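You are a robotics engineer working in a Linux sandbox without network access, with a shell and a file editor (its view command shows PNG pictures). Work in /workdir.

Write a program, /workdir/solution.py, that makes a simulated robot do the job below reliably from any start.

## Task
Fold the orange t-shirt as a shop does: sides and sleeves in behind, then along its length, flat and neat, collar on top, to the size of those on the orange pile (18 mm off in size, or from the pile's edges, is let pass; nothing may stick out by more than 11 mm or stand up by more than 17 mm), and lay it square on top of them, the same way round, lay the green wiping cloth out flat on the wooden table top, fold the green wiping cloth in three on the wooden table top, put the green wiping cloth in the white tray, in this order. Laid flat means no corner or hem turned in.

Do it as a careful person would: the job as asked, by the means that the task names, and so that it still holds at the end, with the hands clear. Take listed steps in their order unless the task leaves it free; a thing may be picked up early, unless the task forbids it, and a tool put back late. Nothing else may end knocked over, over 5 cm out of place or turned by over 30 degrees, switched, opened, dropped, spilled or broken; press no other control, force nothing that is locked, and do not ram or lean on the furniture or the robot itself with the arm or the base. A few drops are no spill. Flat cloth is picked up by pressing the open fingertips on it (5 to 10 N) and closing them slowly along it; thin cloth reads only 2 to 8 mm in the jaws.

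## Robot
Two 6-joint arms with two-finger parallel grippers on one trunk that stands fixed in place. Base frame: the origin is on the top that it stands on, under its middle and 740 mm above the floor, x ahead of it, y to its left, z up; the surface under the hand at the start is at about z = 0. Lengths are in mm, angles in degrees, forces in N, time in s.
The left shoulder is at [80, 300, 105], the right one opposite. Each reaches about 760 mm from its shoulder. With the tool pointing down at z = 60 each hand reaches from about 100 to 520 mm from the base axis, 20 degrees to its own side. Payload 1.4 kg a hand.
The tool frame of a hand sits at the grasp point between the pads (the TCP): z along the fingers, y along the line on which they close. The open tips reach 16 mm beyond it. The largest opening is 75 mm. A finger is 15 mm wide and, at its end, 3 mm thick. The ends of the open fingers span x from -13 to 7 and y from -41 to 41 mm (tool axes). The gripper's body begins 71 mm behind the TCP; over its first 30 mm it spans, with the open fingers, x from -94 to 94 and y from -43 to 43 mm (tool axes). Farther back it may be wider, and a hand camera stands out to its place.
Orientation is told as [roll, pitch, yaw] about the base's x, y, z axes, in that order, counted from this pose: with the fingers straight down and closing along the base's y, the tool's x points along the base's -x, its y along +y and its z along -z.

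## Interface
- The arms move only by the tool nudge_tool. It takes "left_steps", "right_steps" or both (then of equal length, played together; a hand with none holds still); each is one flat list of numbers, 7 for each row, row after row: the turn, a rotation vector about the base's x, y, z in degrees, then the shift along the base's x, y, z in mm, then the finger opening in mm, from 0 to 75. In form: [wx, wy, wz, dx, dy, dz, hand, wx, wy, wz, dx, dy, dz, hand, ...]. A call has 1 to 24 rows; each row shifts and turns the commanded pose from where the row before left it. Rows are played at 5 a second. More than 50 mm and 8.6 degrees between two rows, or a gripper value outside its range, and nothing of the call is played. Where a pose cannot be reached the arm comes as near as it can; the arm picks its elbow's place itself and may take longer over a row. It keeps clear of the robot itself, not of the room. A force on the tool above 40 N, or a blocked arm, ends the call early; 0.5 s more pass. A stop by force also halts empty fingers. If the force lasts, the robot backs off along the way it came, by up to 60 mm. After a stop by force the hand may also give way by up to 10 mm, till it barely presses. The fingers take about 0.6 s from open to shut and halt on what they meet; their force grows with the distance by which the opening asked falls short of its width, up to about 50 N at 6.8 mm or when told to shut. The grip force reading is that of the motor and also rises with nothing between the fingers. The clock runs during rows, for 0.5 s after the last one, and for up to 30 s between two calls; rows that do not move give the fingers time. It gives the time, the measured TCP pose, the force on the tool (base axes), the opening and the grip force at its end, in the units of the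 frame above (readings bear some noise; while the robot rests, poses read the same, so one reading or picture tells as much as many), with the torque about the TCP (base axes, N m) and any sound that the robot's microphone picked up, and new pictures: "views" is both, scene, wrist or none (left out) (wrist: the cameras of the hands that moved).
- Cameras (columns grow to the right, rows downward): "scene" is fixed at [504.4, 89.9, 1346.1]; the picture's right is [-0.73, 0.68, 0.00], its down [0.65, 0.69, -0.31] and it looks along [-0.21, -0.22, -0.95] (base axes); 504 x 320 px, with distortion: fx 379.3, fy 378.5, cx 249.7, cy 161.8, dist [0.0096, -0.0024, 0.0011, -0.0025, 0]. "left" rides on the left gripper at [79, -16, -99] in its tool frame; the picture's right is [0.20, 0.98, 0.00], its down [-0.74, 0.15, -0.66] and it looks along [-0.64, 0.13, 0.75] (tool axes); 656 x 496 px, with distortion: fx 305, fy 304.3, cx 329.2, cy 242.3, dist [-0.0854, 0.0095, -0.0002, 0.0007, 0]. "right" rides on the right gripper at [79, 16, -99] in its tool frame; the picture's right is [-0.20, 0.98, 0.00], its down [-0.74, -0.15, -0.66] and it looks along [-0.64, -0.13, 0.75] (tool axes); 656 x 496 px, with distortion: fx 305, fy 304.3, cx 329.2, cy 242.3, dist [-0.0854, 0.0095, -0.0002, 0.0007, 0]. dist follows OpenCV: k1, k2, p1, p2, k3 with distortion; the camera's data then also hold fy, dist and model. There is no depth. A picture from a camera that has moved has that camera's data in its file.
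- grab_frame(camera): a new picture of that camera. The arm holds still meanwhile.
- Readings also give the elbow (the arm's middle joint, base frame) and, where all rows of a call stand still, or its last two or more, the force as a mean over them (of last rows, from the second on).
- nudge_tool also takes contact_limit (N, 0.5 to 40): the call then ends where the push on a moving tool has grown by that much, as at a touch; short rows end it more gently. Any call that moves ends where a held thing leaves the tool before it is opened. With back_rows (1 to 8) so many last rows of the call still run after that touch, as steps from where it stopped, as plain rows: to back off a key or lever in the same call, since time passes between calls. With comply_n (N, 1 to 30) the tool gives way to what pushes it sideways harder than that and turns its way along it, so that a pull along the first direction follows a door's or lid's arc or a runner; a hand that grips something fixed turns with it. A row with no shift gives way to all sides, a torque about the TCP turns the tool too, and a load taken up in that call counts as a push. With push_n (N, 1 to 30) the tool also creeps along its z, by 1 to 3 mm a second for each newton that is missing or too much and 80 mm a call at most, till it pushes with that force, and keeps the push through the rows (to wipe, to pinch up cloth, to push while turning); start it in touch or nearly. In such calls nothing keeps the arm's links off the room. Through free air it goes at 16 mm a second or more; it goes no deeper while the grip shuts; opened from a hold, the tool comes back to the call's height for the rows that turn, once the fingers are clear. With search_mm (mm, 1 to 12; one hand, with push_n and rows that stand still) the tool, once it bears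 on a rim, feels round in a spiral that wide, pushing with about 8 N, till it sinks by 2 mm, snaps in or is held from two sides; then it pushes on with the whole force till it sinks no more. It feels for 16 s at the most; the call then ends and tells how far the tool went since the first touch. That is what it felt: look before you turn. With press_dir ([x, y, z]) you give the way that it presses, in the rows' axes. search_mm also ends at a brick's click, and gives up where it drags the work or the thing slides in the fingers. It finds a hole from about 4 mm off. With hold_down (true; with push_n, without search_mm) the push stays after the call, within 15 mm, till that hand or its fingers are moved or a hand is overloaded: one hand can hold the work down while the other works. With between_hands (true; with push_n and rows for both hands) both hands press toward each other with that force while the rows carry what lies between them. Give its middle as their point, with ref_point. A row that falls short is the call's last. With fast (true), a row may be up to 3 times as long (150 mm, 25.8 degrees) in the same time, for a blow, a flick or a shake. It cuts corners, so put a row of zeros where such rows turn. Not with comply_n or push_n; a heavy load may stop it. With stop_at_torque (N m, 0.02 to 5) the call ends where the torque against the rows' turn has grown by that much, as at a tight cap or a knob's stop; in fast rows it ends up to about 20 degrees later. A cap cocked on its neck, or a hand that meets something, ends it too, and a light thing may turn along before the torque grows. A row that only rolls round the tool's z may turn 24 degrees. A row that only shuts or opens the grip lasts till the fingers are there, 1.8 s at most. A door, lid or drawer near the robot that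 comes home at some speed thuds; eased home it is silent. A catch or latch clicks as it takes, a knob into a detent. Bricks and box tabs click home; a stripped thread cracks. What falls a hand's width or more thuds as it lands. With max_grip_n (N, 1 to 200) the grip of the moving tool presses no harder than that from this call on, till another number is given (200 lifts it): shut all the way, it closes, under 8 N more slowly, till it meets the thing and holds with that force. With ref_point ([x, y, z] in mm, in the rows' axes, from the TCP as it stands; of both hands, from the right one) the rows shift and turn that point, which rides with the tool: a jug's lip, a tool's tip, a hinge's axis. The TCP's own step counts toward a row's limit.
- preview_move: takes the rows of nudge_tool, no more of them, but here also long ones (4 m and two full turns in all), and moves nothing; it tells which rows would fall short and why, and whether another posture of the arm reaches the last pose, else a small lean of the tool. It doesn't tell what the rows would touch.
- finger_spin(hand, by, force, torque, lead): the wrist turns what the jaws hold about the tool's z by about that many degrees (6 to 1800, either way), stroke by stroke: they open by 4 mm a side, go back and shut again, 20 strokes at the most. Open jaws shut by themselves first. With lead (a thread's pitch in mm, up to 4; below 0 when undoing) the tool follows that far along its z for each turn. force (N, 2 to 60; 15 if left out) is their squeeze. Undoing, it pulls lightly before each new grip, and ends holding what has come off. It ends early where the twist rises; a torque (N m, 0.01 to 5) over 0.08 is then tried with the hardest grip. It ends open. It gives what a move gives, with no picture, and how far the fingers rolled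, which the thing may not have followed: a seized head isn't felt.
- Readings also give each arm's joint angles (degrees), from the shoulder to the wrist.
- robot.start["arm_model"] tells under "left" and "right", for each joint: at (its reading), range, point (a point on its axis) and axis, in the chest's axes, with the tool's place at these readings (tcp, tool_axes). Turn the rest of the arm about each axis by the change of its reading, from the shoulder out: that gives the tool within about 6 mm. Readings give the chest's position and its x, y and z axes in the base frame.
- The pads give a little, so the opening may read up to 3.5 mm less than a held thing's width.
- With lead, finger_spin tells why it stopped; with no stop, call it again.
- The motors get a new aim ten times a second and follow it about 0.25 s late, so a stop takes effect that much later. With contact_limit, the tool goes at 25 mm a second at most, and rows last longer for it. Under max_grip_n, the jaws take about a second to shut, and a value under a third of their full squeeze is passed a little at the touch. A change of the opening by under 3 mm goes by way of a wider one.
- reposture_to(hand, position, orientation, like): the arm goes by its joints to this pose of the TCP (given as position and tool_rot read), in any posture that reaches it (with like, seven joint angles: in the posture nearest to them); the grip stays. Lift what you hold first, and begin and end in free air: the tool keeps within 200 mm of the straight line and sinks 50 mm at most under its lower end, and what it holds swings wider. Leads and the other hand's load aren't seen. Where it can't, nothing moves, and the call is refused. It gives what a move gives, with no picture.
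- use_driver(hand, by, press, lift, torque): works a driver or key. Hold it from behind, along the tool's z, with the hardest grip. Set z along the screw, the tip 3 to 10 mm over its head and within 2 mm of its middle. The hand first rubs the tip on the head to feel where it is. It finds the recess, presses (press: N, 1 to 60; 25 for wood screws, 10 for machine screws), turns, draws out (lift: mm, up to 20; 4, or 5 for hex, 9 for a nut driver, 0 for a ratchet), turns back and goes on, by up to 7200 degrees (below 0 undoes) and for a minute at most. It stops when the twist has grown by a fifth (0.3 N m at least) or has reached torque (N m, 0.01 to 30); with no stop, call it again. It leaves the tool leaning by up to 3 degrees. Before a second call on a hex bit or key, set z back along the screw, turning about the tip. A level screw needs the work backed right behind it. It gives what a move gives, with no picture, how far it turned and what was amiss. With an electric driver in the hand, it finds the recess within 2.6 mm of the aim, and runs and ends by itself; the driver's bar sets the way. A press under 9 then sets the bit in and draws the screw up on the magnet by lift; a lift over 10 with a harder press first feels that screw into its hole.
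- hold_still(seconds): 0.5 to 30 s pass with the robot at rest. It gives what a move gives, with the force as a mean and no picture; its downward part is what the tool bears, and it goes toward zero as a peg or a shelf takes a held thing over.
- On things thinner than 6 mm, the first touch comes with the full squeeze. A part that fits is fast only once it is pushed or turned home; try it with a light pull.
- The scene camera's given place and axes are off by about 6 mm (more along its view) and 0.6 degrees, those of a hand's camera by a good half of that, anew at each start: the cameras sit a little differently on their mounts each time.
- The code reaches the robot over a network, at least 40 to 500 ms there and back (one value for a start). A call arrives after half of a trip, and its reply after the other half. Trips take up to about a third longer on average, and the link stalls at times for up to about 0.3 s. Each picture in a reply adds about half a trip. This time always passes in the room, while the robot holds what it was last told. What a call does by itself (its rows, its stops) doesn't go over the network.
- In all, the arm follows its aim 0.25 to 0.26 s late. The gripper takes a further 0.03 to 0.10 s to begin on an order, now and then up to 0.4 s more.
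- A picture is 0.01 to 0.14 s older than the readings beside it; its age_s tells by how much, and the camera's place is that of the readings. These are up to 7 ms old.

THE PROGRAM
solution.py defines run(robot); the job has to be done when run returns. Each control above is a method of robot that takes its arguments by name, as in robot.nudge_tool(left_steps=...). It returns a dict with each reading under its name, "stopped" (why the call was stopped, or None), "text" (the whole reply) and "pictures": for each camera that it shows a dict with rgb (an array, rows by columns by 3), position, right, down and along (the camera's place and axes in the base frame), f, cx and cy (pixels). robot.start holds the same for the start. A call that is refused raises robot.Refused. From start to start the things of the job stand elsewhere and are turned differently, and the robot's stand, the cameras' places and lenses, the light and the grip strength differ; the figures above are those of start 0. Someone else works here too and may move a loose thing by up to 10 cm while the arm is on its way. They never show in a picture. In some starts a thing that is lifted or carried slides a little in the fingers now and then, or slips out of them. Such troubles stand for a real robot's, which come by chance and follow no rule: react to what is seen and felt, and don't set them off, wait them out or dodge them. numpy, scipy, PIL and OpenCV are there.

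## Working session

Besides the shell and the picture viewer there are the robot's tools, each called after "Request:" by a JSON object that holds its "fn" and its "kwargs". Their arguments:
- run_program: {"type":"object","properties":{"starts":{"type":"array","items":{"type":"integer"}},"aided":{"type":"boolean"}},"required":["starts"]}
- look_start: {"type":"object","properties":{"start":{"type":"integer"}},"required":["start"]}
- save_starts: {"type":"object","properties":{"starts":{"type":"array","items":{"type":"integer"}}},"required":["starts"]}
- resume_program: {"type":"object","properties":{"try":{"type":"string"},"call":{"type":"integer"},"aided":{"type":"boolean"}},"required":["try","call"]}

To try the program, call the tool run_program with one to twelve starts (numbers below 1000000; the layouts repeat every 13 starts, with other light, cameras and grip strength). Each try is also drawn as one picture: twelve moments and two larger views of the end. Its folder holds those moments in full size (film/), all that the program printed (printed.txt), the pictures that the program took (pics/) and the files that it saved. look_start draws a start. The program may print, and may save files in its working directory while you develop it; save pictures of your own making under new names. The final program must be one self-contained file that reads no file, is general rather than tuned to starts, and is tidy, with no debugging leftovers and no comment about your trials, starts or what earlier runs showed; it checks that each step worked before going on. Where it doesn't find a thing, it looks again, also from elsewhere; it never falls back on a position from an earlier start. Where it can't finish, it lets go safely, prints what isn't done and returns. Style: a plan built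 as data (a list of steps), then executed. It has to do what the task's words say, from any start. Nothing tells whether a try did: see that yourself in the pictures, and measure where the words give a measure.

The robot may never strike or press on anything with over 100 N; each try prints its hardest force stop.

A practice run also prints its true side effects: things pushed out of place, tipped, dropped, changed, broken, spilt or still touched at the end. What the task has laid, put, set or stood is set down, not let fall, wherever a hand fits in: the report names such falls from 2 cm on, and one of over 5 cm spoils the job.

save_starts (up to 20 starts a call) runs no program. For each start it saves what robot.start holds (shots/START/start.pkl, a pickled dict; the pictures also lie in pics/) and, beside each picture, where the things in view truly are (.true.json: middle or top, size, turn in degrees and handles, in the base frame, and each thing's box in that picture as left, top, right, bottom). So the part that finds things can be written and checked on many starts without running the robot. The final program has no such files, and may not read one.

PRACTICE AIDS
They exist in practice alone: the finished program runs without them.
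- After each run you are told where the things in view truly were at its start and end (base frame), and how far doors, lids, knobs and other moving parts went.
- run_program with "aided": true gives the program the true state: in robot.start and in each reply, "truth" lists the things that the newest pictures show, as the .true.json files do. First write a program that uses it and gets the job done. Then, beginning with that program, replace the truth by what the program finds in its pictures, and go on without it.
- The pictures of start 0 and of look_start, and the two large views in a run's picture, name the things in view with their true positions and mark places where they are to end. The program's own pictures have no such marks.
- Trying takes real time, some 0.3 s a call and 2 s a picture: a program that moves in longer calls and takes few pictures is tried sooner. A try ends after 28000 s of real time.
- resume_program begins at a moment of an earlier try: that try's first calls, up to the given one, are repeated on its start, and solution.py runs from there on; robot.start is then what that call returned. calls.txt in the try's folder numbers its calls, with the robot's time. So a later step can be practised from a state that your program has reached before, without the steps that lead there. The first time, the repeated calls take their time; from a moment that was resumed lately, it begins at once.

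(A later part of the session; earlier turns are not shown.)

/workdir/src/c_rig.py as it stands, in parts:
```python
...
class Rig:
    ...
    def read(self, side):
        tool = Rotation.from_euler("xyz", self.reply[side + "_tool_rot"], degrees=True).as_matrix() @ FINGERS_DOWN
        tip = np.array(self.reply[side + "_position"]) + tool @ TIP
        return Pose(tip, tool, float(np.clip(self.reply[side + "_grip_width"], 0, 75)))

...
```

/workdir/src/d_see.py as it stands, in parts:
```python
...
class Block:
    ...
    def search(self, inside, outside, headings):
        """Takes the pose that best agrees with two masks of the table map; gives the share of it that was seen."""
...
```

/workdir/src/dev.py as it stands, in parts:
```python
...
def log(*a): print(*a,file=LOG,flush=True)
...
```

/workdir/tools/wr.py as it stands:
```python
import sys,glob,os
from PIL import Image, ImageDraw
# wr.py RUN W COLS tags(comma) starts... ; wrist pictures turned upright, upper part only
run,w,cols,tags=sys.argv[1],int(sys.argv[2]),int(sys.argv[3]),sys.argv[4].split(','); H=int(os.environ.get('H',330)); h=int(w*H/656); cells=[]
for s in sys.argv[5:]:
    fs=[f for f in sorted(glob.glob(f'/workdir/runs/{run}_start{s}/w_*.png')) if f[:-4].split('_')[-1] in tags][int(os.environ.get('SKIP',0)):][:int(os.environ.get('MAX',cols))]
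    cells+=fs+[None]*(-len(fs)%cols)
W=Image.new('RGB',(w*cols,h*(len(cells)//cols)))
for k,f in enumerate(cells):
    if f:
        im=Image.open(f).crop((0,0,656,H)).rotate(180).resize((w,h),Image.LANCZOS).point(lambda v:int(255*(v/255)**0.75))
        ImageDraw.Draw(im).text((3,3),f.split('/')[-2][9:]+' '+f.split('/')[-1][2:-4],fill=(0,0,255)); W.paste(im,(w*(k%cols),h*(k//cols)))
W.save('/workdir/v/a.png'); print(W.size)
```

Request:
{"fn": "run_program", "kwargs": {"starts": [0,1,2,3,4,5,6,7,8,9,10,11], "aided": true}}

```text
start 0: the program ran to its end; ended at 247 s after 180 calls; force stops 0; side effects: wiper is still touched; picture: runs/021_start0/film.png
truly, at the start (base frame, mm): orange t-shirt middle [423.0, -229.0, 2.0], its own corners (two of the hem, then the upper outer ends) [[686.0, -51.0, 2.0], [679.0, -416.0, 3.0], [291.0, -501.0, 3.0], [301.0, 48.0, 3.0]], the middle of its top edge [199.0, -225.0, 2.0], 100% lying open; green wiping cloth middle [230.0, -614.0, 20.0], its own corners [[243.0, -724.0, 3.0], [199.0, -675.0, 1.0], [108.0, -598.0, 4.0], [307.0, -653.0, 1.0]], 28% lying open; wooden table top top [340.0, -159.0, 0.0], turned 90.0 degrees; wiper tray top [265.0, 266.0, 4.0], turned 76.0 degrees; white tray middle [265.0, 266.0, 13.0], turned 76.0 degrees; folded orange t-shirt middle [554.0, 129.0, 31.0], turned 83.0 degrees; folded orange t-shirt middle [557.0, 143.0, 10.0], turned 80.0 degrees
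truly, at the end (base frame, mm): orange t-shirt middle [615.0, 150.0, 46.0], its own corners (two of the hem, then the upper outer ends) [[661.0, 248.0, 2.0], [489.0, 220.0, 43.0], [616.0, 131.0, 52.0], [622.0, 49.0, 42.0]], the middle of its top edge [479.0, 139.0, 43.0], 32% lying open; green wiping cloth middle [556.0, -278.0, 9.0], its own corners [[604.0, -295.0, 1.0], [622.0, -465.0, 23.0], [463.0, -242.0, 1.0], [505.0, -81.0, 19.0]], 40% lying open; wooden table top top [340.0, -159.0, 0.0], turned 90.0 degrees; wiper tray top [265.0, 266.0, 4.0], turned 76.0 degrees; folded orange t-shirt middle [555.0, 129.0, 31.0], turned 83.0 degrees; folded orange t-shirt middle [558.0, 143.0, 10.0], turned 80.0 degrees

start 1: the program ran to its end; ended at 521 s after 353 calls; force stops 0; side effects: camp tee on the floor; wiper is still touched; picture: runs/021_start1/film.png
truly, at the start (base frame, mm): orange t-shirt middle [441.0, -249.0, 2.0], its own corners (two of the hem, then the upper outer ends) [[701.0, -67.0, 2.0], [701.0, -431.0, 3.0], [314.0, -524.0, 3.0], [314.0, 26.0, 3.0]], the middle of its top edge [217.0, -249.0, 2.0], 100% lying open; green wiping cloth middle [142.0, -624.0, 16.0], its own corners [[146.0, -738.0, 1.0], [97.0, -679.0, 1.0], [15.0, -573.0, 1.0], [222.0, -669.0, 1.0]], 29% lying open; wooden table top top [340.0, -159.0, 0.0], turned 90.0 degrees; wiper tray top [258.0, 216.0, 4.0], turned -89.0 degrees; white tray middle [258.0, 216.0, 13.0], turned -89.0 degrees; folded orange t-shirt middle [523.0, 164.0, 31.0], turned 100.0 degrees; folded orange t-shirt middle [520.0, 165.0, 10.0], turned 97.0 degrees
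truly, at the end (base frame, mm): orange t-shirt middle [779.0, -263.0, -724.0], its own corners (two of the hem, then the upper outer ends) [[937.0, -151.0, -738.0], [876.0, -377.0, -738.0], [891.0, -304.0, -739.0], [581.0, -140.0, -739.0]], the middle of its top edge [667.0, -351.0, -735.0], 42% lying open; green wiping cloth middle [468.0, -297.0, 6.0], its own corners [[384.0, -428.0, 1.0], [572.0, -473.0, 1.0], [336.0, -228.0, 27.0], [494.0, -85.0, 6.0]], 57% lying open; wooden table top top [340.0, -159.0, 0.0], turned 90.0 degrees; wiper tray top [258.0, 216.0, 4.0], turned -89.0 degrees; folded orange t-shirt middle [523.0, 164.0, 31.0], turned 100.0 degrees; folded orange t-shirt middle [520.0, 165.0, 10.0], turned 97.0 degrees; white tray middle [258.0, 216.0, 13.0], turned -89.0 degrees
Setback in the step 'lay the green cloth out flat': the green cloth shows no corner next to the one in the hand
Setback in the step 'lay the green cloth out flat': right hand out of reach, approached as far as the arm can: row 1 (row 1: the arm would meet the other arm; short by 57.0 mm and 8.0 degrees)
Setback in the step 'lay the green cloth out flat': right hand out of reach, approached as far as the arm can: row 1 (row 1: the arm would meet the other arm; short by 18.0 mm and 7.0 degrees)
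Setback in the step 'lay the green cloth out flat': right hand out of reach, approached as far as the arm can: row 7 (row 7: joint 4 at its end (1 is at the shoulder); short by 9.0 mm and 2.0 degrees)
Setback in the step 'lay the green cloth out flat': the green cloth shows no corner next to the one in the hand
Setback in the step 'lay the green cloth out flat': the green cloth shows no corner next to the one in the hand

start 2: the program ran to its end; ended at 275 s after 191 calls; force stops 1, the hardest at 40 N; side effects: wiper is still touched; picture: runs/021_start2/film.png
truly, at the start (base frame, mm): orange t-shirt middle [441.0, -249.0, 2.0], its own corners (two of the hem, then the upper outer ends) [[701.0, -67.0, 2.0], [701.0, -431.0, 3.0], [314.0, -524.0, 3.0], [314.0, 26.0, 3.0]], the middle of its top edge [217.0, -249.0, 2.0], 100% lying open; green wiping cloth middle [171.0, -631.0, 16.0], its own corners [[224.0, -726.0, 1.0], [159.0, -712.0, 1.0], [66.0, -648.0, 1.0], [236.0, -661.0, 3.0]], 27% lying open; wooden table top top [340.0, -159.0, 0.0], turned 90.0 degrees; wiper tray top [258.0, 222.0, 4.0], turned 109.0 degrees; white tray middle [258.0, 222.0, 13.0], turned 109.0 degrees; folded orange t-shirt middle [573.0, 213.0, 31.0], turned 93.0 degrees; folded orange t-shirt middle [573.0, 219.0, 10.0], turned 91.0 degrees
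truly, at the end (base frame, mm): orange t-shirt middle [605.0, 210.0, 58.0], its own corners (two of the hem, then the upper outer ends) [[517.0, 141.0, 43.0], [481.0, 292.0, 54.0], [632.0, 247.0, 48.0], [645.0, 212.0, 46.0]], the middle of its top edge [508.0, 193.0, 51.0], 27% lying open; green wiping cloth middle [293.0, -346.0, 9.0], its own corners [[348.0, -229.0, 5.0], [336.0, -196.0, 26.0], [304.0, -576.0, 9.0], [239.0, -398.0, 1.0]], 40% lying open; wooden table top top [340.0, -159.0, 0.0], turned 90.0 degrees; wiper tray top [258.0, 222.0, 4.0], turned 109.0 degrees; white tray middle [258.0, 222.0, 13.0], turned 109.0 degrees; folded orange t-shirt middle [573.0, 213.0, 31.0], turned 93.0 degrees
Setback in the step 'lay the green cloth out flat': stopped in row 14 (left hand): the force on the tool passed its limit at 40 N (the readings are from after the stop); the commanded pose is now the measured one

start 3: the program ran to its end; ended at 504 s after 307 calls; force stops 0; side effects: camp tee on the floor; wiper is still touched; picture: runs/021_start3/film.png
truly, at the start (base frame, mm): orange t-shirt middle [391.0, -249.0, 2.0], its own corners (two of the hem, then the upper outer ends) [[651.0, -67.0, 2.0], [651.0, -431.0, 3.0], [264.0, -524.0, 3.0], [264.0, 26.0, 3.0]], the middle of its top edge [167.0, -249.0, 2.0], 100% lying open; green wiping cloth middle [98.0, -620.0, 20.0], its own corners [[127.0, -715.0, 5.0], [67.0, -678.0, 1.0], [-25.0, -602.0, 4.0], [180.0, -660.0, 1.0]], 23% lying open; wooden table top top [290.0, -159.0, 0.0], turned 90.0 degrees; wiper tray top [240.0, 226.0, 4.0], turned 90.0 degrees; white tray middle [240.0, 226.0, 13.0], turned 90.0 degrees; folded orange t-shirt middle [515.0, 91.0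, 31.0], turned 91.0 degrees; folded orange t-shirt middle [518.0, 99.0, 10.0], turned 89.0 degrees
truly, at the end (base frame, mm): orange t-shirt middle [837.0, -262.0, -720.0], its own corners (two of the hem, then the upper outer ends) [[934.0, -176.0, -738.0], [826.0, -427.0, -738.0], [917.0, -308.0, -739.0], [781.0, -125.0, -739.0]], the middle of its top edge [675.0, -304.0, -723.0], 31% lying open; green wiping cloth middle [526.0, -221.0, 3.0], its own corners [[394.0, -370.0, 12.0], [338.0, -135.0, 1.0], [647.0, -70.0, 3.0], [689.0, -320.0, 4.0]], 86% lying open; wooden table top top [290.0, -159.0, 0.0], turned 90.0 degrees; wiper tray top [240.0, 226.0, 4.0], turned 90.0 degrees; folded orange t-shirt middle [515.0, 91.0, 31.0], turned 91.0 degrees; folded orange t-shirt middle [518.0, 99.0, 10.0], turned 89.0 degrees; white tray middle [240.0, 226.0, 13.0], turned 90.0 degrees
Setback in the step 'lay the green cloth out flat': the fingers shut on nothing

start 4: the program ran to its end; ended at 298 s after 195 calls; force stops 0; side effects: wiper is still touched; picture: runs/021_start4/film.png
truly, at the start (base frame, mm): orange t-shirt middle [441.0, -249.0, 2.0], its own corners (two of the hem, then the upper outer ends) [[701.0, -67.0, 2.0], [701.0, -431.0, 3.0], [314.0, -524.0, 3.0], [314.0, 26.0, 3.0]], the middle of its top edge [217.0, -249.0, 2.0], 100% lying open; green wiping cloth middle [200.0, -637.0, 19.0], its own corners [[201.0, -751.0, 8.0], [160.0, -697.0, 1.0], [101.0, -624.0, 1.0], [304.0, -678.0, 1.0]], 27% lying open; wooden table top top [340.0, -159.0, 0.0], turned 90.0 degrees; wiper tray top [267.0, 240.0, 4.0], turned -77.0 degrees; white tray middle [267.0, 240.0, 13.0], turned -77.0 degrees; folded orange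 t-shirt middle [566.0, 133.0, 31.0], turned 94.0 degrees; folded orange t-shirt middle [566.0, 139.0, 10.0], turned 91.0 degrees
truly, at the end (base frame, mm): orange t-shirt middle [615.0, 98.0, 40.0], its own corners (two of the hem, then the upper outer ends) [[647.0, -74.0, 6.0], [550.0, 13.0, 24.0], [610.0, 219.0, 43.0], [654.0, 34.0, 33.0]], the middle of its top edge [465.0, 128.0, 43.0], 39% lying open; green wiping cloth middle [213.0, -368.0, 207.0], its own corners [[132.0, -230.0, 219.0], [188.0, -185.0, 263.0], [198.0, -485.0, 80.0], [257.0, -531.0, 269.0]], 39% lying open; wooden table top top [340.0, -159.0, 0.0], turned 90.0 degrees; wiper tray top [267.0, 240.0, 4.0], turned -77.0 degrees
Setback in the step 'lay the green cloth out flat': the fingers shut on nothing

start 5: the program ran to its end; ended at 301 s after 198 calls; force stops 1, the hardest at 40 N; side effects: wiper is still touched; picture: runs/021_start5/film.png
truly, at the start (base frame, mm): orange t-shirt middle [441.0, -249.0, 2.0], its own corners (two of the hem, then the upper outer ends) [[701.0, -67.0, 2.0], [701.0, -431.0, 3.0], [314.0, -524.0, 3.0], [314.0, 26.0, 3.0]], the middle of its top edge [217.0, -249.0, 2.0], 100% lying open; green wiping cloth middle [137.0, -631.0, 19.0], its own corners [[176.0, -738.0, 6.0], [123.0, -707.0, 1.0], [35.0, -634.0, 1.0], [247.0, -623.0, 1.0]], 27% lying open; wooden table top top [340.0, -159.0, 0.0], turned 90.0 degrees; wiper tray top [290.0, 226.0, 4.0], turned 90.0 degrees; white tray middle [290.0, 226.0, 13.0], turned 90.0 degrees; folded orange t-shirt middle [556.0, 151.0, 31.0], turned 104.0 degrees; folded orange t-shirt middle [554.0, 153.0, 10.0], turned 101.0 degrees
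truly, at the end (base frame, mm): orange t-shirt middle [581.0, 173.0, 51.0], its own corners (two of the hem, then the upper outer ends) [[572.0, 200.0, 43.0], [441.0, 233.0, 49.0], [591.0, 183.0, 42.0], [608.0, 66.0, 2.0]], the middle of its top edge [446.0, 143.0, 43.0], 33% lying open; green wiping cloth middle [669.0, -165.0, 216.0], its own corners [[691.0, -267.0, 354.0], [662.0, -100.0, 368.0], [718.0, -67.0, 28.0], [738.0, -278.0, 56.0]], 11% lying open; wooden table top top [340.0, -159.0, 0.0], turned 90.0 degrees; wiper tray top [290.0, 226.0, 4.0], turned 90.0 degrees; folded orange t-shirt middle [556.0, 151.0, 31.0], turned 104.0 degrees; folded orange t-shirt middle [554.0, 153.0, 10.0], turned 101.0 degrees
Setback in the step 'lay the green cloth out flat': the green cloth shows no corner next to the one in the hand

start 6: the program ran to its end; ended at 553 s after 352 calls; force stops 0; side effects: camp tee on the floor; picture: runs/021_start6/film.png
truly, at the start (base frame, mm): orange t-shirt middle [441.0, -249.0, 2.0], its own corners (two of the hem, then the upper outer ends) [[701.0, -67.0, 2.0], [701.0, -431.0, 3.0], [314.0, -524.0, 3.0], [314.0, 26.0, 3.0]], the middle of its top edge [217.0, -249.0, 2.0], 100% lying open; green wiping cloth middle [216.0, -639.0, 17.0], its own corners [[221.0, -756.0, 8.0], [186.0, -708.0, 1.0], [104.0, -635.0, 1.0], [313.0, -668.0, 2.0]], 30% lying open; wooden table top top [340.0, -159.0, 0.0], turned 90.0 degrees; wiper tray top [251.0, 267.0, 4.0], turned -92.0 degrees; white tray middle [251.0, 267.0, 13.0], turned -92.0 degrees; folded orange t-shirt middle [524.0, 190.0, 31.0], turned 86.0 degrees; folded orange t-shirt middle [526.0, 201.0, 10.0], turned 84.0 degrees
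truly, at the end (base frame, mm): green wiping cloth middle [299.0, -431.0, 12.0], its own corners [[323.0, -245.0, 1.0], [305.0, -418.0, 3.0], [293.0, -471.0, 22.0], [359.0, -374.0, 13.0]], 34% lying open; wooden table top top [340.0, -159.0, 0.0], turned 90.0 degrees; wiper tray top [251.0, 267.0, 4.0], turned -92.0 degrees; white tray middle [251.0, 267.0, 13.0], turned -92.0 degrees; folded orange t-shirt middle [524.0, 190.0, 31.0], turned 86.0 degrees; folded orange t-shirt middle [526.0, 201.0, 10.0], turned 84.0 degrees
Setback in the step 'put the green cloth in the tray': stopped in row 2 (left hand): the arm was blocked; the commanded pose is now the measured one
Setback in the step 'lay the green cloth out flat': the fingers shut on nothing
Setback in the step 'lay the green cloth out flat': stopped in row 5 (left hand): the held thing left the tool; the commanded pose is now the measured one

start 7: the program ran to its end; ended at 476 s after 310 calls; force stops 0; side effects: camp tee on the floor; picture: runs/021_start7/film.png
truly, at the start (base frame, mm): orange t-shirt middle [441.0, -249.0, 2.0], its own corners (two of the hem, then the upper outer ends) [[701.0, -67.0, 2.0], [701.0, -431.0, 3.0], [314.0, -524.0, 3.0], [314.0, 26.0, 3.0]], the middle of its top edge [217.0, -249.0, 2.0], 100% lying open; green wiping cloth middle [178.0, -642.0, 19.0], its own corners [[216.0, -750.0, 1.0], [147.0, -708.0, 1.0], [57.0, -626.0, 1.0], [262.0, -684.0, 1.0]], 28% lying open; wooden table top top [340.0, -159.0, 0.0], turned 90.0 degrees; wiper tray top [290.0, 226.0, 4.0], turned 90.0 degrees; white tray middle [290.0, 226.0, 13.0], turned 90.0 degrees; folded orange t-shirt middle [574.0, 187.0, 31.0], turned 94.0 degrees; folded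 orange t-shirt middle [573.0, 193.0, 10.0], turned 91.0 degrees
truly, at the end (base frame, mm): green wiping cloth middle [315.0, -378.0, 9.0], its own corners [[212.0, -238.0, 1.0], [445.0, -230.0, 1.0], [285.0, -395.0, 3.0], [299.0, -607.0, 6.0]], 52% lying open; wooden table top top [340.0, -159.0, 0.0], turned 90.0 degrees; wiper tray top [290.0, 226.0, 4.0], turned 90.0 degrees; white tray middle [290.0, 226.0, 13.0], turned 90.0 degrees; folded orange t-shirt middle [574.0, 187.0, 31.0], turned 94.0 degrees; folded orange t-shirt middle [573.0, 193.0, 10.0], turned 91.0 degrees
Setback in the step 'lay the green cloth out flat': the green cloth shows no corner next to the one in the hand

start 8: the program ran to its end; ended at 518 s after 307 calls; force stops 0; side effects: camp tee on the floor; wiper is still touched; picture: runs/021_start8/film.png
truly, at the start (base frame, mm): orange t-shirt middle [401.0, -233.0, 2.0], its own corners (two of the hem, then the upper outer ends) [[662.0, -52.0, 2.0], [659.0, -417.0, 3.0], [272.0, -506.0, 3.0], [276.0, 42.0, 3.0]], the middle of its top edge [177.0, -231.0, 2.0], 100% lying open; green wiping cloth middle [136.0, -647.0, 18.0], its own corners [[155.0, -756.0, 9.0], [110.0, -717.0, 1.0], [3.0, -608.0, 6.0], [206.0, -686.0, 6.0]], 27% lying open; wooden table top top [290.0, -159.0, 0.0], turned 90.0 degrees; wiper tray top [240.0, 226.0, 4.0], turned 90.0 degrees; folded orange t-shirt middle [500.0, 212.0, 31.0], turned 91.0 degrees; folded orange t-shirt middle [502.0, 220.0, 10.0], turned 89.0 degrees; white tray middle [240.0, 226.0, 13.0], turned 90.0 degrees
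truly, at the end (base frame, mm): orange t-shirt middle [846.0, -384.0, -724.0], its own corners (two of the hem, then the upper outer ends) [[993.0, -353.0, -738.0], [799.0, -434.0, -738.0], [863.0, -280.0, -739.0], [934.0, -250.0, -739.0]], the middle of its top edge [694.0, -328.0, -729.0], 31% lying open; green wiping cloth middle [309.0, -371.0, 7.0], its own corners [[306.0, -396.0, 10.0], [267.0, -543.0, 8.0], [292.0, -207.0, 7.0], [346.0, -174.0, 10.0]], 47% lying open; wooden table top top [290.0, -159.0, 0.0], turned 90.0 degrees; wiper tray top [240.0, 226.0, 4.0], turned 90.0 degrees; folded orange t-shirt middle [500.0, 212.0, 31.0], turned 91.0 degrees; white tray middle [240.0, 226.0, 13.0], turned 90.0 degrees; folded orange t-shirt middle [502.0, 220.0, 10.0], turned 89.0 degrees
Setback in the step 'lay the green cloth out flat': right hand out of reach, approached as far as the arm can: row 15 (row 15: the arm would meet the other arm; short by 28.0 mm and 10.0 degrees)
Setback in the step 'lay the green cloth out flat': stopped in row 8 (right hand): the held thing left the tool; the commanded pose is now the measured one
Setback in the step 'lay the green cloth out flat': stopped in row 14 (right hand): the held thing left the tool; the commanded pose is now the measured one

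start 9: the program ran to its end; ended at 531 s after 350 calls; force stops 0; side effects: camp tee on the floor; wiper is still touched; picture: runs/021_start9/film.png
truly, at the start (base frame, mm): orange t-shirt middle [391.0, -249.0, 2.0], its own corners (two of the hem, then the upper outer ends) [[651.0, -67.0, 2.0], [651.0, -431.0, 3.0], [264.0, -524.0, 3.0], [264.0, 26.0, 3.0]], the middle of its top edge [167.0, -249.0, 2.0], 100% lying open; green wiping cloth middle [108.0, -633.0, 19.0], its own corners [[140.0, -733.0, 1.0], [83.0, -700.0, 1.0], [9.0, -638.0, 3.0], [177.0, -663.0, 3.0]], 27% lying open; wooden table top top [290.0, -159.0, 0.0], turned 90.0 degrees; wiper tray top [240.0, 226.0, 4.0], turned 90.0 degrees; folded orange t-shirt middle [502.0, 145.0, 31.0], turned 99.0 degrees; white tray middle [240.0, 226.0, 13.0], turned 90.0 degrees; folded orange t-shirt middle [499.0, 147.0, 10.0], turned 97.0 degrees
truly, at the end (base frame, mm): green wiping cloth middle [341.0, -357.0, 7.0], its own corners [[390.0, -208.0, 7.0], [270.0, -225.0, 9.0], [288.0, -566.0, 20.0], [336.0, -377.0, 4.0]], 47% lying open; wooden table top top [290.0, -159.0, 0.0], turned 90.0 degrees; wiper tray top [240.0, 226.0, 4.0], turned 90.0 degrees; folded orange t-shirt middle [502.0, 145.0, 31.0], turned 99.0 degrees; folded orange t-shirt middle [499.0, 147.0, 10.0], turned 97.0 degrees
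Setback in the step 'lay the green cloth out flat': the green cloth shows no corner next to the one in the hand
Setback in the step 'lay the green cloth out flat': stopped in row 3 (left hand): the held thing left the tool; the commanded pose is now the measured one
Setback in the step 'lay the green cloth out flat': the cloth is not where it was seen
Setback in the step 'lay the green cloth out flat': the fingers shut on nothing

start 10: the program ran to its end; ended at 254 s after 158 calls; force stops 0; side effects: wiper is still touched; picture: runs/021_start10/film.png
truly, at the start (base frame, mm): orange t-shirt middle [441.0, -249.0, 2.0], its own corners (two of the hem, then the upper outer ends) [[701.0, -67.0, 2.0], [701.0, -431.0, 3.0], [314.0, -524.0, 3.0], [314.0, 26.0, 3.0]], the middle of its top edge [217.0, -249.0, 2.0], 100% lying open; green wiping cloth middle [175.0, -628.0, 16.0], its own corners [[197.0, -733.0, 1.0], [140.0, -693.0, 1.0], [45.0, -611.0, 1.0], [254.0, -658.0, 1.0]], 30% lying open; wooden table top top [340.0, -159.0, 0.0], turned 90.0 degrees; wiper tray top [290.0, 226.0, 4.0], turned 90.0 degrees; white tray middle [290.0, 226.0, 13.0], turned 90.0 degrees; folded orange t-shirt middle [552.0, 226.0, 31.0], turned 97.0 degrees; folded orange t-shirt middle [550.0, 230.0, 10.0], turned 94.0 degrees
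truly, at the end (base frame, mm): orange t-shirt middle [574.0, 230.0, 56.0], its own corners (two of the hem, then the upper outer ends) [[470.0, 143.0, 48.0], [456.0, 291.0, 48.0], [606.0, 275.0, 53.0], [585.0, 248.0, 46.0]], the middle of its top edge [456.0, 213.0, 50.0], 28% lying open; green wiping cloth middle [166.0, -234.0, 15.0], its own corners [[143.0, -145.0, 1.0], [186.0, -348.0, 1.0], [159.0, -174.0, 6.0], [196.0, -144.0, 1.0]], 23% lying open; wooden table top top [340.0, -159.0, 0.0], turned 90.0 degrees; wiper tray top [290.0, 226.0, 4.0], turned 90.0 degrees; white tray middle [290.0, 226.0, 13.0], turned 90.0 degrees; folded orange t-shirt middle [552.0, 226.0, 31.0], turned 96.0 degrees; folded orange t-shirt middle [550.0, 230.0, 10.0], turned 94.0 degrees
Setback in the step 'lay the green cloth out flat': stopped in row 17 (right hand): the held thing left the tool; the commanded pose is now the measured one

start 11: the program ran to its end; ended at 538 s after 315 calls; force stops 0; side effects: camp tee on the floor; wiper is still touched; picture: runs/021_start11/film.png
truly, at the start (base frame, mm): orange t-shirt middle [441.0, -249.0, 2.0], its own corners (two of the hem, then the upper outer ends) [[701.0, -67.0, 2.0], [701.0, -431.0, 3.0], [314.0, -524.0, 3.0], [314.0, 26.0, 3.0]], the middle of its top edge [217.0, -249.0, 2.0], 100% lying open; green wiping cloth middle [232.0, -627.0, 16.0], its own corners [[232.0, -738.0, 1.0], [195.0, -689.0, 1.0], [113.0, -564.0, 1.0], [323.0, -657.0, 4.0]], 30% lying open; wooden table top top [340.0, -159.0, 0.0], turned 90.0 degrees; wiper tray top [290.0, 226.0, 4.0], turned 90.0 degrees; white tray middle [290.0, 226.0, 13.0], turned 90.0 degrees; folded orange t-shirt middle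 [548.0, 145.0, 31.0], turned 94.0 degrees; folded orange t-shirt middle [547.0, 151.0, 10.0], turned 92.0 degrees
truly, at the end (base frame, mm): orange t-shirt middle [821.0, -253.0, -724.0], its own corners (two of the hem, then the upper outer ends) [[931.0, -254.0, -738.0], [943.0, -360.0, -738.0], [917.0, -355.0, -739.0], [882.0, -119.0, -739.0]], the middle of its top edge [686.0, -279.0, -737.0], 33% lying open; green wiping cloth middle [240.0, -324.0, 242.0], its own corners [[207.0, -242.0, 36.0], [261.0, -461.0, 88.0], [243.0, -403.0, 371.0], [196.0, -182.0, 374.0]], 10% lying open; wooden table top top [340.0, -159.0, 0.0], turned 90.0 degrees; wiper tray top [290.0, 226.0, 4.0], turned 90.0 degrees
```

```bash
cd /workdir; for s in 0 2 4 5 10; do echo == $s; sed -n '/STEP lay the shirt/,/LEFT/p' runs/021_start$s/log.txt | grep -E "^(block|edge|jaws|drag|MISS|TRUTH| *[0-9]+ (held|carry|settled))" | sed -E "s/ (rot|F)\[[^]]*\]//g; s/'//g; s/\.0([],])/\1/g; s/own_corners.*lies/lies/; s/ +/ /g" | cut -c1-200 | head -17; done; H=496 python3 tools/wr.py 021 240 8 press,shut,hang,laid,freed,piletop,pilenear,pileside 0 2 2>&1 >/dev/null;  MAX=16 H=450 python3 tools/wr.py 021 245 8 press,shut,hang,laid,freed,piletop,pilenear,pileside 0 2 5 10
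```

```text
== 0
block left [545.2 133.5 -6.8] gp [-13.9 18.7] [-27.6 7. -0.4 1.6 -0.3 -0.4] 0.95 [([555, 129, 31], 83.0), ([558, 143, 10], 80.0), ([265, 266, 13], 76.0)]
block right [545.2 133.5 -6.8] gp [-20.1 9.8] [-27.3 5.7 7.2 -2. -3.2 -1.7] 0.97 [([555, 129, 31], 83.0), ([558, 143, 10], 80.0), ([265, 266, 13], 76.0)]
edge left CornerGrip [341.5 -88.5] [349.7 -88.5] bite 25 head 22 tilt (3, 10) normal 112 fit 0.99 [-18.4 21. -4.8 -2.7 1.7 3.2] 
edge right CornerGrip [ 384.7 -295.5] [ 384.5 -295.4] bite 25 head -18 tilt (0, 0) normal -108 fit 1.0 [-16.8 0.2 -2. 3. -1.1 2.4] 
 74 held t=103.8 |l [ 377.5 -135.9 25.1] err[ 0.2 -3.3 10.3] w5.8 |r [ 408.5 -270. 11.6] err[-0.7 1.9 -0.5] w3.1 
jaws {left: array([-74.1, 87.1]), right: array([-66. , -90.1])} hang 195
 75 carry t=106.8 |l [ 487.9 -103.5 260. ] err[ -2.5 -0.6 -12.5] w5.2 |r [ 523.6 -253.7 262.9] err[-1. 0.2 -9.6] w3.0 
TRUTH 76 106.8 {centre: [531, -164, 179], top_z: 277, lies_open: 0.13, neck: [493, -181, 227]}
drag 26
 79 carry t=111.0 |l [723.1 193.1 248.9] err[-6.4 -7.4 -5.7] w5.1 |r [706.6 24.8 270.5] err[-7.8 3. 14.6] w3.0 
TRUTH 80 111.0 {centre: [735, 119, 177], top_z: 284, lies_open: 0.11, neck: [706, 108, 231]}
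 83 carry t=116.2 |l [513.1 218.6 59.6] err[ 3.5 -3.2 -0.4] w4.8 |r [499.2 45.4 59.9] err[ 2.9 -1. -2. ] w2.9 
 84 settled t=116.9 |l [510.4 221.2 57.4] err[ 4.4 -3.7 -2.6] w4.8 |r [494.2 45.4 55.6] err[ 0.8 -2. -6.3] w2.9 
TRUTH 85 116.9 {centre: [612, 150, 49], top_z: 85, lies_open: 0.32, neck: [481, 139, 43]}
TRUTH 104 140.1 {centre: [611, 150, 48], top_z: 86, lies_open: 0.33, neck: [478, 138, 43]}
TRUTH 108 148.8 {centre: [615, 150, 46], top_z: 85, lies_open: 0.32, neck: [479, 139, 43]}
TRUTH 121 160.9 {centre: [615, 150, 46], top_z: 85, lies_open: 0.32, neck: [479, 139, 43]}
== 2
block left [568.1 221. 2.2] gp [-5.3 26.5] [-22.5 7.3 0.2 1.5 1.3 0.7] 1.0 [([573, 213, 31], 93.0), ([573, 219, 10], 91.0), ([258, 222, 13], 109.0)]
block right [568.1 221. 2.2] gp [-15.4 15. ] [-28.6 9.4 9.5 -2.9 -4. 2.1] 0.92 [([573, 213, 31], 93.0), ([573, 219, 10], 91.0), ([258, 222, 13], 109.0)]
edge left CornerGrip [344.4 -63.8] None bite 25 head 16 tilt (0, 10) normal 106 fit 0.99 [-4.7 26.2 -3.9 -3.1 0. 1.1] 
edge right CornerGrip [ 366.9 -280.7] [ 370.1 -281.9] bite 25 head -24 tilt (0, 0) normal -114 fit 0.92 [-2.1 -1. -3.1 2.5 0.1 2.6] 
 76 held t=109.1 |l [ 356.1 -113.6 16.9] err[0.1 0.4 2.6] w4.7 |r [ 378.2 -258.7 5.7] err[-4.2 -0.7 -6. ] w2.4 
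MISS [right]
edge right CornerGrip [ 370.1 -281.9] [ 371.1 -282. ] bite 29 head -24 tilt (0, 0) normal -114 fit 0.89 [-5.1 -4. -3.5 2.6 -0.2 2.1] 
 85 held t=118.5 |r [ 385. -253.2 4.9] err[-3. -1.7 -7. ] w3.5 
jaws {left: array([-77.6, 92. ]), right: array([-67.4, -88.4])} hang 200
 86 carry t=121.5 |l [475.3 -95.4 267.8] err[ 0.4 0.2 -10.6] w4.0 |r [ 509.2 -245.3 266.1] err[ 1. -0.2 -12.3] w3.3 
TRUTH 87 121.5 {centre: [518, -167, 185], top_z: 290, lies_open: 0.12, neck: [482, -173, 246]}
drag -22
 90 carry t=126.5 |l [689.5 307.9 265.5] err[-1.6 -6.7 6. ] w4.0 |r [717.7 139.4 176. ] err[ -1.6 6.6 -20.2] w3.2 
TRUTH 91 126.5 {centre: [712, 217, 147], top_z: 258, lies_open: 0.1, neck: [677, 211, 218]}
 94 carry t=131.8 |l [522.4 302.3 58.6] err[12.6 -0.2 -1.4] w3.9 |r [538.4 120.5 67.8] err[ 5.6 -0.2 4.4] w3.2 
 95 settled t=132.6 |l [501.6 299.2 60.4] err[ 4.5 -3.5 0.4] w3.9 |r [530. 118.9 54.4] err[ 2.8 -2. -9. ] w3.2 
TRUTH 96 132.6 {centre: [605, 210, 59], top_z: 86, lies_open: 0.26, neck: [507, 195, 53]}
== 4
block left [574.2 152.9 1.7] gp [ 8.8 21.2] [-5.5 22.3 -2. 0.1 0.7 1.4] 0.99 [([567, 133, 31], 94.0), ([566, 139, 10], 91.0), ([267, 240, 13], -77.0)]
block right [574.2 152.9 1.7] gp [ 3.7 11. ] [-0.7 11.3 -4.4 2.9 0.7 0.6] 0.86 [([567, 133, 31], 94.0), ([566, 139, 10], 91.0), ([267, 240, 13], -77.0)]
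edge left CornerGrip [354.7 -67.2] [366.8 -64.9] bite 25 head 39 tilt (0, 10) normal 129 fit 0.88 [ 7. 32.1 -3. -4.1 -0. 5.2] 
edge right CornerGrip [ 392.2 -296. ] [ 399.5 -293.8] bite 25 head -21 tilt (0, 0) normal -111 fit 0.98 [ 3.4 23.8 -2. 2.8 -0.6 -0.3] 
 71 held t=114.2 |l [ 375.8 -118.5 18.6] err[ 0.1 -2.1 4.1] w3.7 |r [ 401.6 -293.9 9.4] err[-3.4 0.2 -2.6] w3.0 
jaws {left: array([-56.2, 99.7]), right: array([ -56.2, -100.9])} hang 177
 72 carry t=116.9 |l [478. -95. 243.2] err[ -1.4 -1.7 -11.8] w4.0 |r [ 515.1 -284.2 241.9] err[ 4.4 -1.3 -13.1] w3.3 
TRUTH 73 116.9 {centre: [479, -186, 103], top_z: 248, lies_open: 0.25, neck: [446, -194, 210]}
drag 26
 76 carry t=121.9 |l [721.5 236.7 229.6] err[-5.1 -3.8 -7.6] w3.9 |r [726.6 46.1 226.5] err[ -0.7 -1.3 -12.9] w3.0 
TRUTH 77 121.9 {centre: [705, 98, 99], top_z: 221, lies_open: 0.28, neck: [706, 142, 157]}
 80 carry t=127.9 |l [528.5 230.6 61.7] err[7.5 0.9 1.2] w3.5 |r [531.2 39.2 63.8] err[9. 0.1 1.2] w2.8 
 81 settled t=128.8 |l [517.5 229.6 57.5] err[ 4.1 0.7 -3. ] w3.5 |r [519.4 37.6 62. ] err[ 6.2 -1.4 -0.6] w2.8 
TRUTH 82 128.8 {centre: [614, 99, 42], top_z: 81, lies_open: 0.38, neck: [464, 131, 43]}
TRUTH 101 155.2 {centre: [615, 98, 41], top_z: 81, lies_open: 0.39, neck: [464, 129, 43]}
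TRUTH 105 164.3 {centre: [615, 98, 40], top_z: 75, lies_open: 0.39, neck: [465, 128, 43]}
TRUTH 118 178.8 {centre: [615, 98, 40], top_z: 75, lies_open: 0.39, neck: [465, 128, 43]}
== 5
block left [579.6 157. 10.5] gp [17.4 0.9] [10.9 7.8 -2.9 -0.5 0.1 1.4] 1.0 [([556, 151, 31], 104.0), ([554, 153, 10], 101.0), ([290, 226, 13], 90.0)]
block right [579.6 157. 10.5] gp [15. -5.4] [13.1 -5.2 -3.9 0.8 1.8 3.5] 0.86 [([556, 151, 31], 104.0), ([554, 153, 10], 101.0), ([290, 226, 13], 90.0)]
edge left CornerGrip [346.9 -76.8] [368. -74.6] bite 25 head 9 tilt (3, 5) normal 99 fit 1.0 [21.2 9.5 -2.1 -3.3 0.4 2.4] 
edge right CornerGrip [ 383.5 -301.1] [ 396.7 -298.4] bite 25 head -6 tilt (0, 0) normal -96 fit 0.68 [18.9 1.3 -3.2 3.2 0.5 -1.6] 
 71 held t=113.6 |l [ 353.2 -109.7 23.3] err[ 2.2 -0.9 9.1] w6.3 |r [ 379.4 -275. 11.1] err[-0.9 -0.2 -0.7] w3.4 
jaws {left: array([-77.8, 94.7]), right: array([-71.3, -95.4])} hang 198
 72 carry t=116.7 |l [466.7 -85. 264.1] err[ -0.7 -1.4 -12.2] w6.1 |r [ 499.4 -262.6 268.8] err[ 0.7 -1.1 -7.6] w3.4 
TRUTH 73 116.7 {centre: [499, -157, 172], top_z: 278, lies_open: 0.16, neck: [456, -166, 209]}
drag 14
 76 carry t=121.8 |l [683.6 266.9 257. ] err[-2.3 -3.3 -1.1] w6.1 |r [723.4 94.8 254.1] err[-0.7 -1.7 -7.4] w3.5 
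TRUTH 77 121.8 {centre: [722, 204, 161], top_z: 273, lies_open: 0.17, neck: [717, 206, 190]}
 80 carry t=127.9 |l [486.4 228.8 61.9] err[11.1 0.2 1.8] w5.1 |r [517.2 54.7 65.2] err[ 3. -0.6 2.5] w3.4 
 81 settled t=128.8 |l [476.5 228.7 61.7] err[12.4 0.4 1.6] w5.1 |r [514.5 55.4 58.8] err[ 3.3 -0.5 -3.9] w3.4 
TRUTH 82 128.8 {centre: [581, 173, 51], top_z: 86, lies_open: 0.32, neck: [449, 144, 43]}
TRUTH 99 147.9 {centre: [581, 173, 51], top_z: 85, lies_open: 0.33, neck: [446, 143, 43]}
== 10
block left [582.5 237.8 5.3] gp [23.2 3.9] [19.9 11.3 -1.4 0. -1.4 -2.9] 0.96 [([552, 226, 31], 97.0), ([550, 230, 10], 94.0), ([290, 226, 13], 90.0)]
block right [582.5 237.8 5.3] gp [20.9 3.1] [25.6 4.9 -6.4 2.7 1. 1.1] 0.88 [([552, 226, 31], 97.0), ([550, 230, 10], 94.0), ([290, 226, 13], 90.0)]
edge left CornerGrip [354.4 -73.7] [360.4 -75.1] bite 30 head 30 tilt (0, 5) normal 120 fit 0.91 [29.4 9.1 -3.3 -3.1 -0.7 -1.7] 
edge right CornerGrip [ 392.4 -292. ] [ 395.7 -294.6] bite 30 head -35 tilt (0, 0) normal -125 fit 0.89 [25.4 10.6 -3.3 2.2 0.5 -0.7] 
 74 held t=122.0 |l [ 346.4 -108.7 14.3] err[0.5 1.6 0.1] w5.4 |r [ 384.7 -278.6 9.3] err[-3. 2. -2.5] w4.6 
jaws {left: array([-68.7, 87.2]), right: array([-57.8, -97.1])} hang 182
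 75 carry t=125.3 |l [455. -87. 242.3] err[ 2.4 -1.4 -17.9] w4.8 |r [ 496.3 -267.1 248.3] err[ -0.1 0.7 -11.9] w4.5 
TRUTH 76 125.3 {centre: [492, -172, 177], top_z: 269, lies_open: 0.12, neck: [435, -185, 223]}
drag 2
 79 carry t=131.5 |l [669.7 323.6 242.2] err[-2.9 -1.4 0.3] w4.7 |r [689.8 152.3 237.1] err[-4.4 2.7 -8.8] w3.8 
TRUTH 80 131.5 {centre: [706, 250, 174], top_z: 259, lies_open: 0.12, neck: [677, 241, 192]}
 83 carry t=137.6 |l [492.8 306.1 58.9] err[ 6. -1.1 -1.4] w4.6 |r [516.9 133.6 66.4] err[8.1 2.3 2.5] w3.9 
 84 settled t=138.5 |l [486.8 306.1 59.3] err[ 6. -2.3 -1. ] w4.6 |r [509.4 130.6 64.9] err[8.7 1.6 1. ] w3.9 
TRUTH 85 138.5 {centre: [573, 230, 56], top_z: 84, lies_open: 0.27, neck: [457, 213, 50]}
TRUTH 105 163.9 {centre: [574, 230, 56], top_z: 78, lies_open: 0.28, neck: [456, 213, 50]}
(1960, 1344)
```

View /workdir/v/a.png

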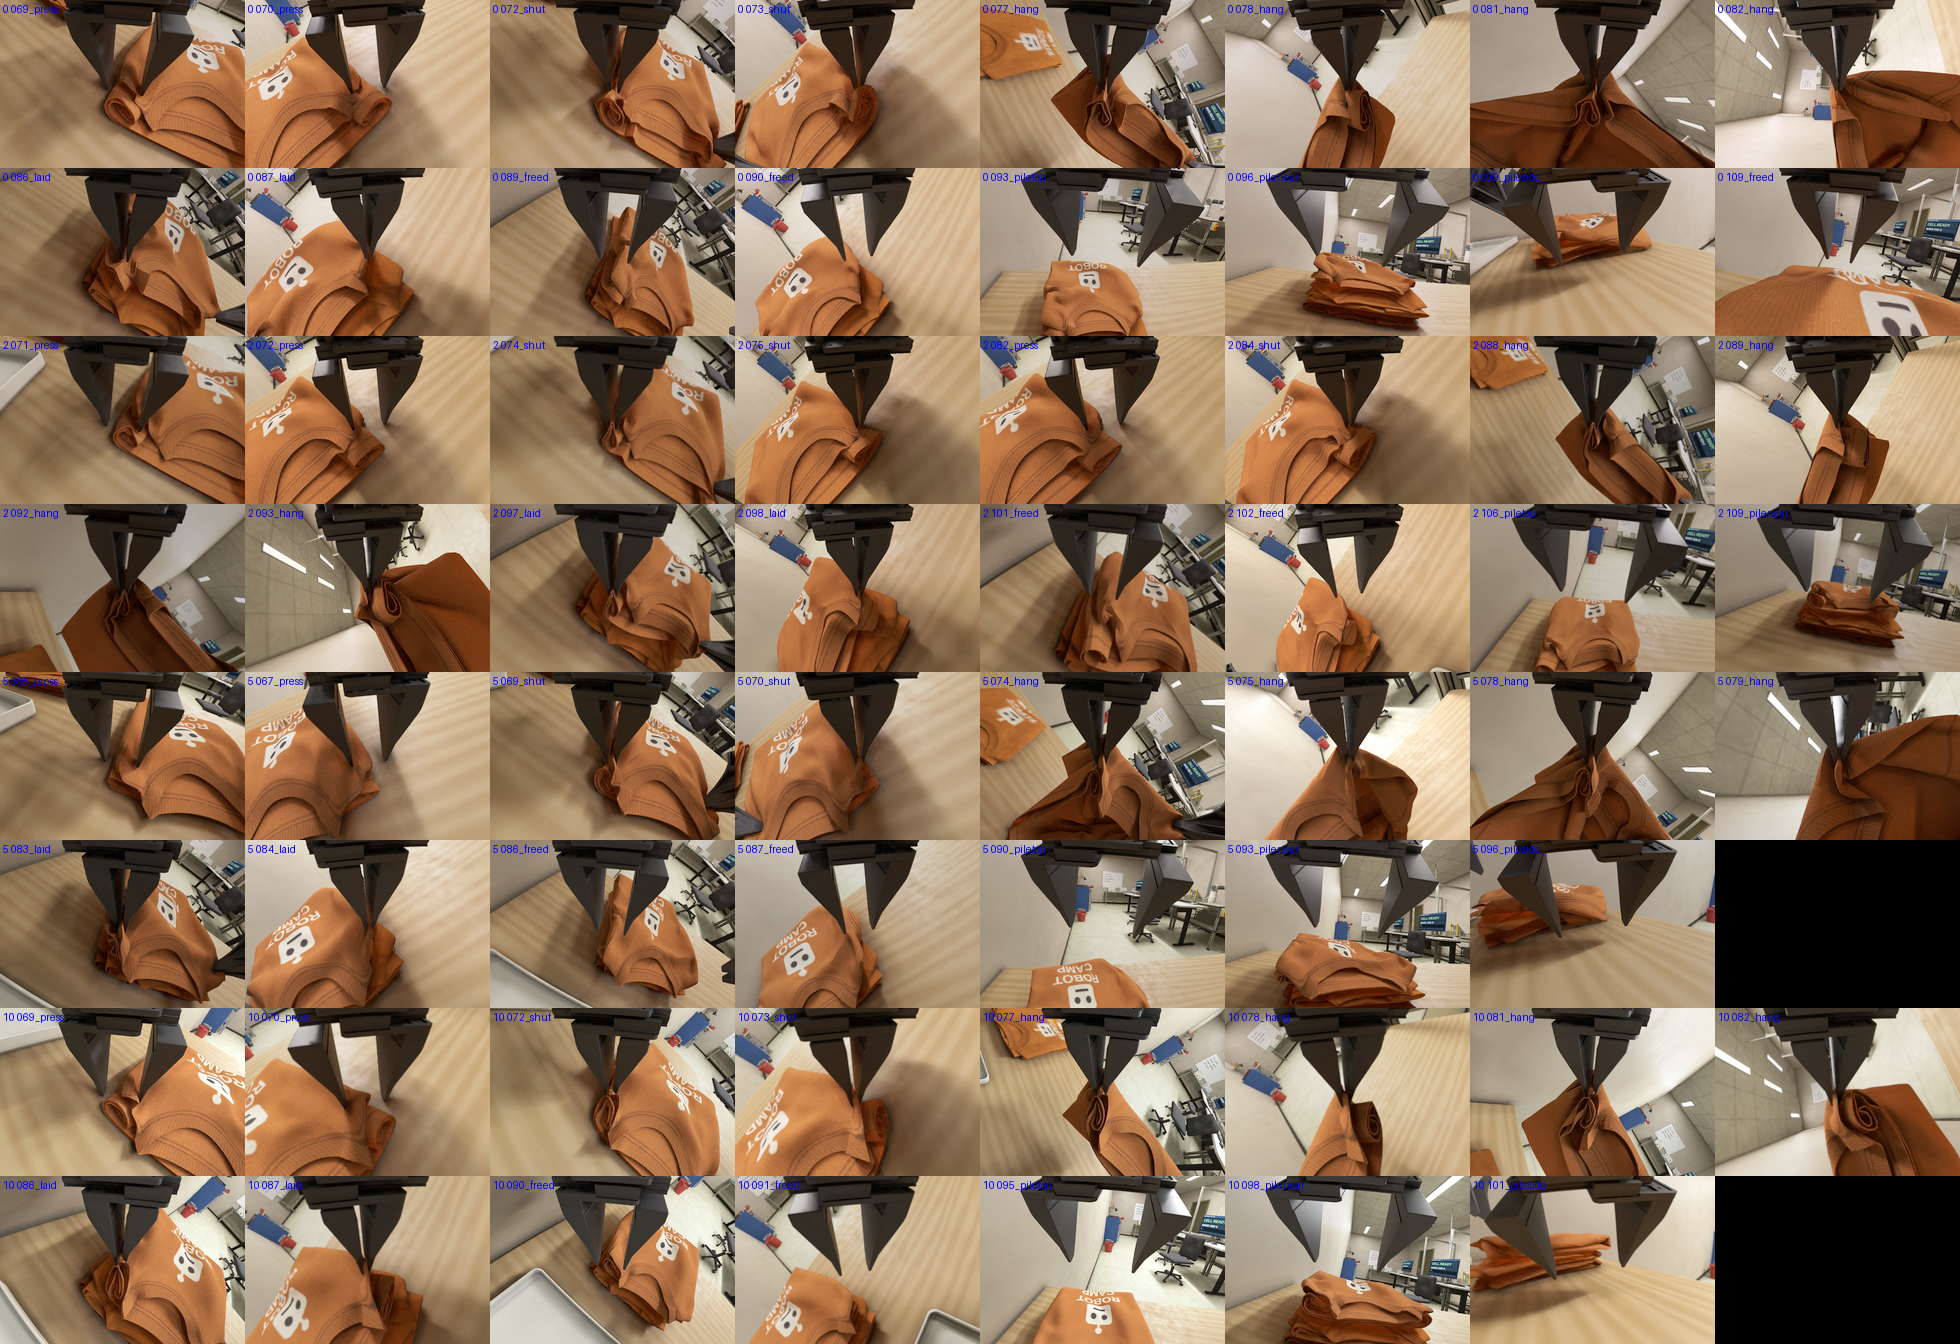

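```bash
cd /workdir && python3 - <<'E'
from PIL import Image, ImageDraw
import glob
W=Image.new('RGB',(1960,1290))
def put(s,n,box,xy,size):
    f=glob.glob(f'runs/021_start{s}/w_{n:03d}_*.png')[0]
    im=Image.open(f).rotate(180).crop(box).resize(size,Image.LANCZOS).point(lambda v:int(255*(v/255)**0.7)); ImageDraw.Draw(im).text((3,3),f'{s} {n}',fill=(0,0,255)); W.paste(im,xy)
for k,(s,a,b) in enumerate([(0,70,73),(2,82,84),(5,67,70),(10,70,73)]):
    put(s,a,(200,200,460,430),(490*k,0),(245,217)); put(s,b,(200,200,460,430),(490*k+245,0),(245,217))
    put(s,a-1 if s!=2 else 71,(200,200,460,430),(490*k,217),(245,217)); put(s,b-1 if s!=2 else 74,(200,200,460,430),(490*k+245,217),(245,217))
for r,(s,ns) in enumerate([(10,(98,101)),(2,(109,112))]):
    for k,n in enumerate(ns): put(s,n,(30,120,600,496),(640*k,434+428*r),(640,422))
    t=sorted(f for f in glob.glob(f'runs/021_start{s}/top_*.png'))
    import re
    g=int(re.search(r'STEP lay the green cloth out flat call (\d+)',open(f'runs/021_start{s}/log.txt').read())[1])
    f=[x for x in t if int(x.split('top_')[1][:3])<=g][-1]
    W.paste(Image.open(f).crop((20,0,300,280)).resize((422,422),Image.LANCZOS),(1280,434+428*r))
W.save('v/a.png')
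E
```

```text
(no output)
```

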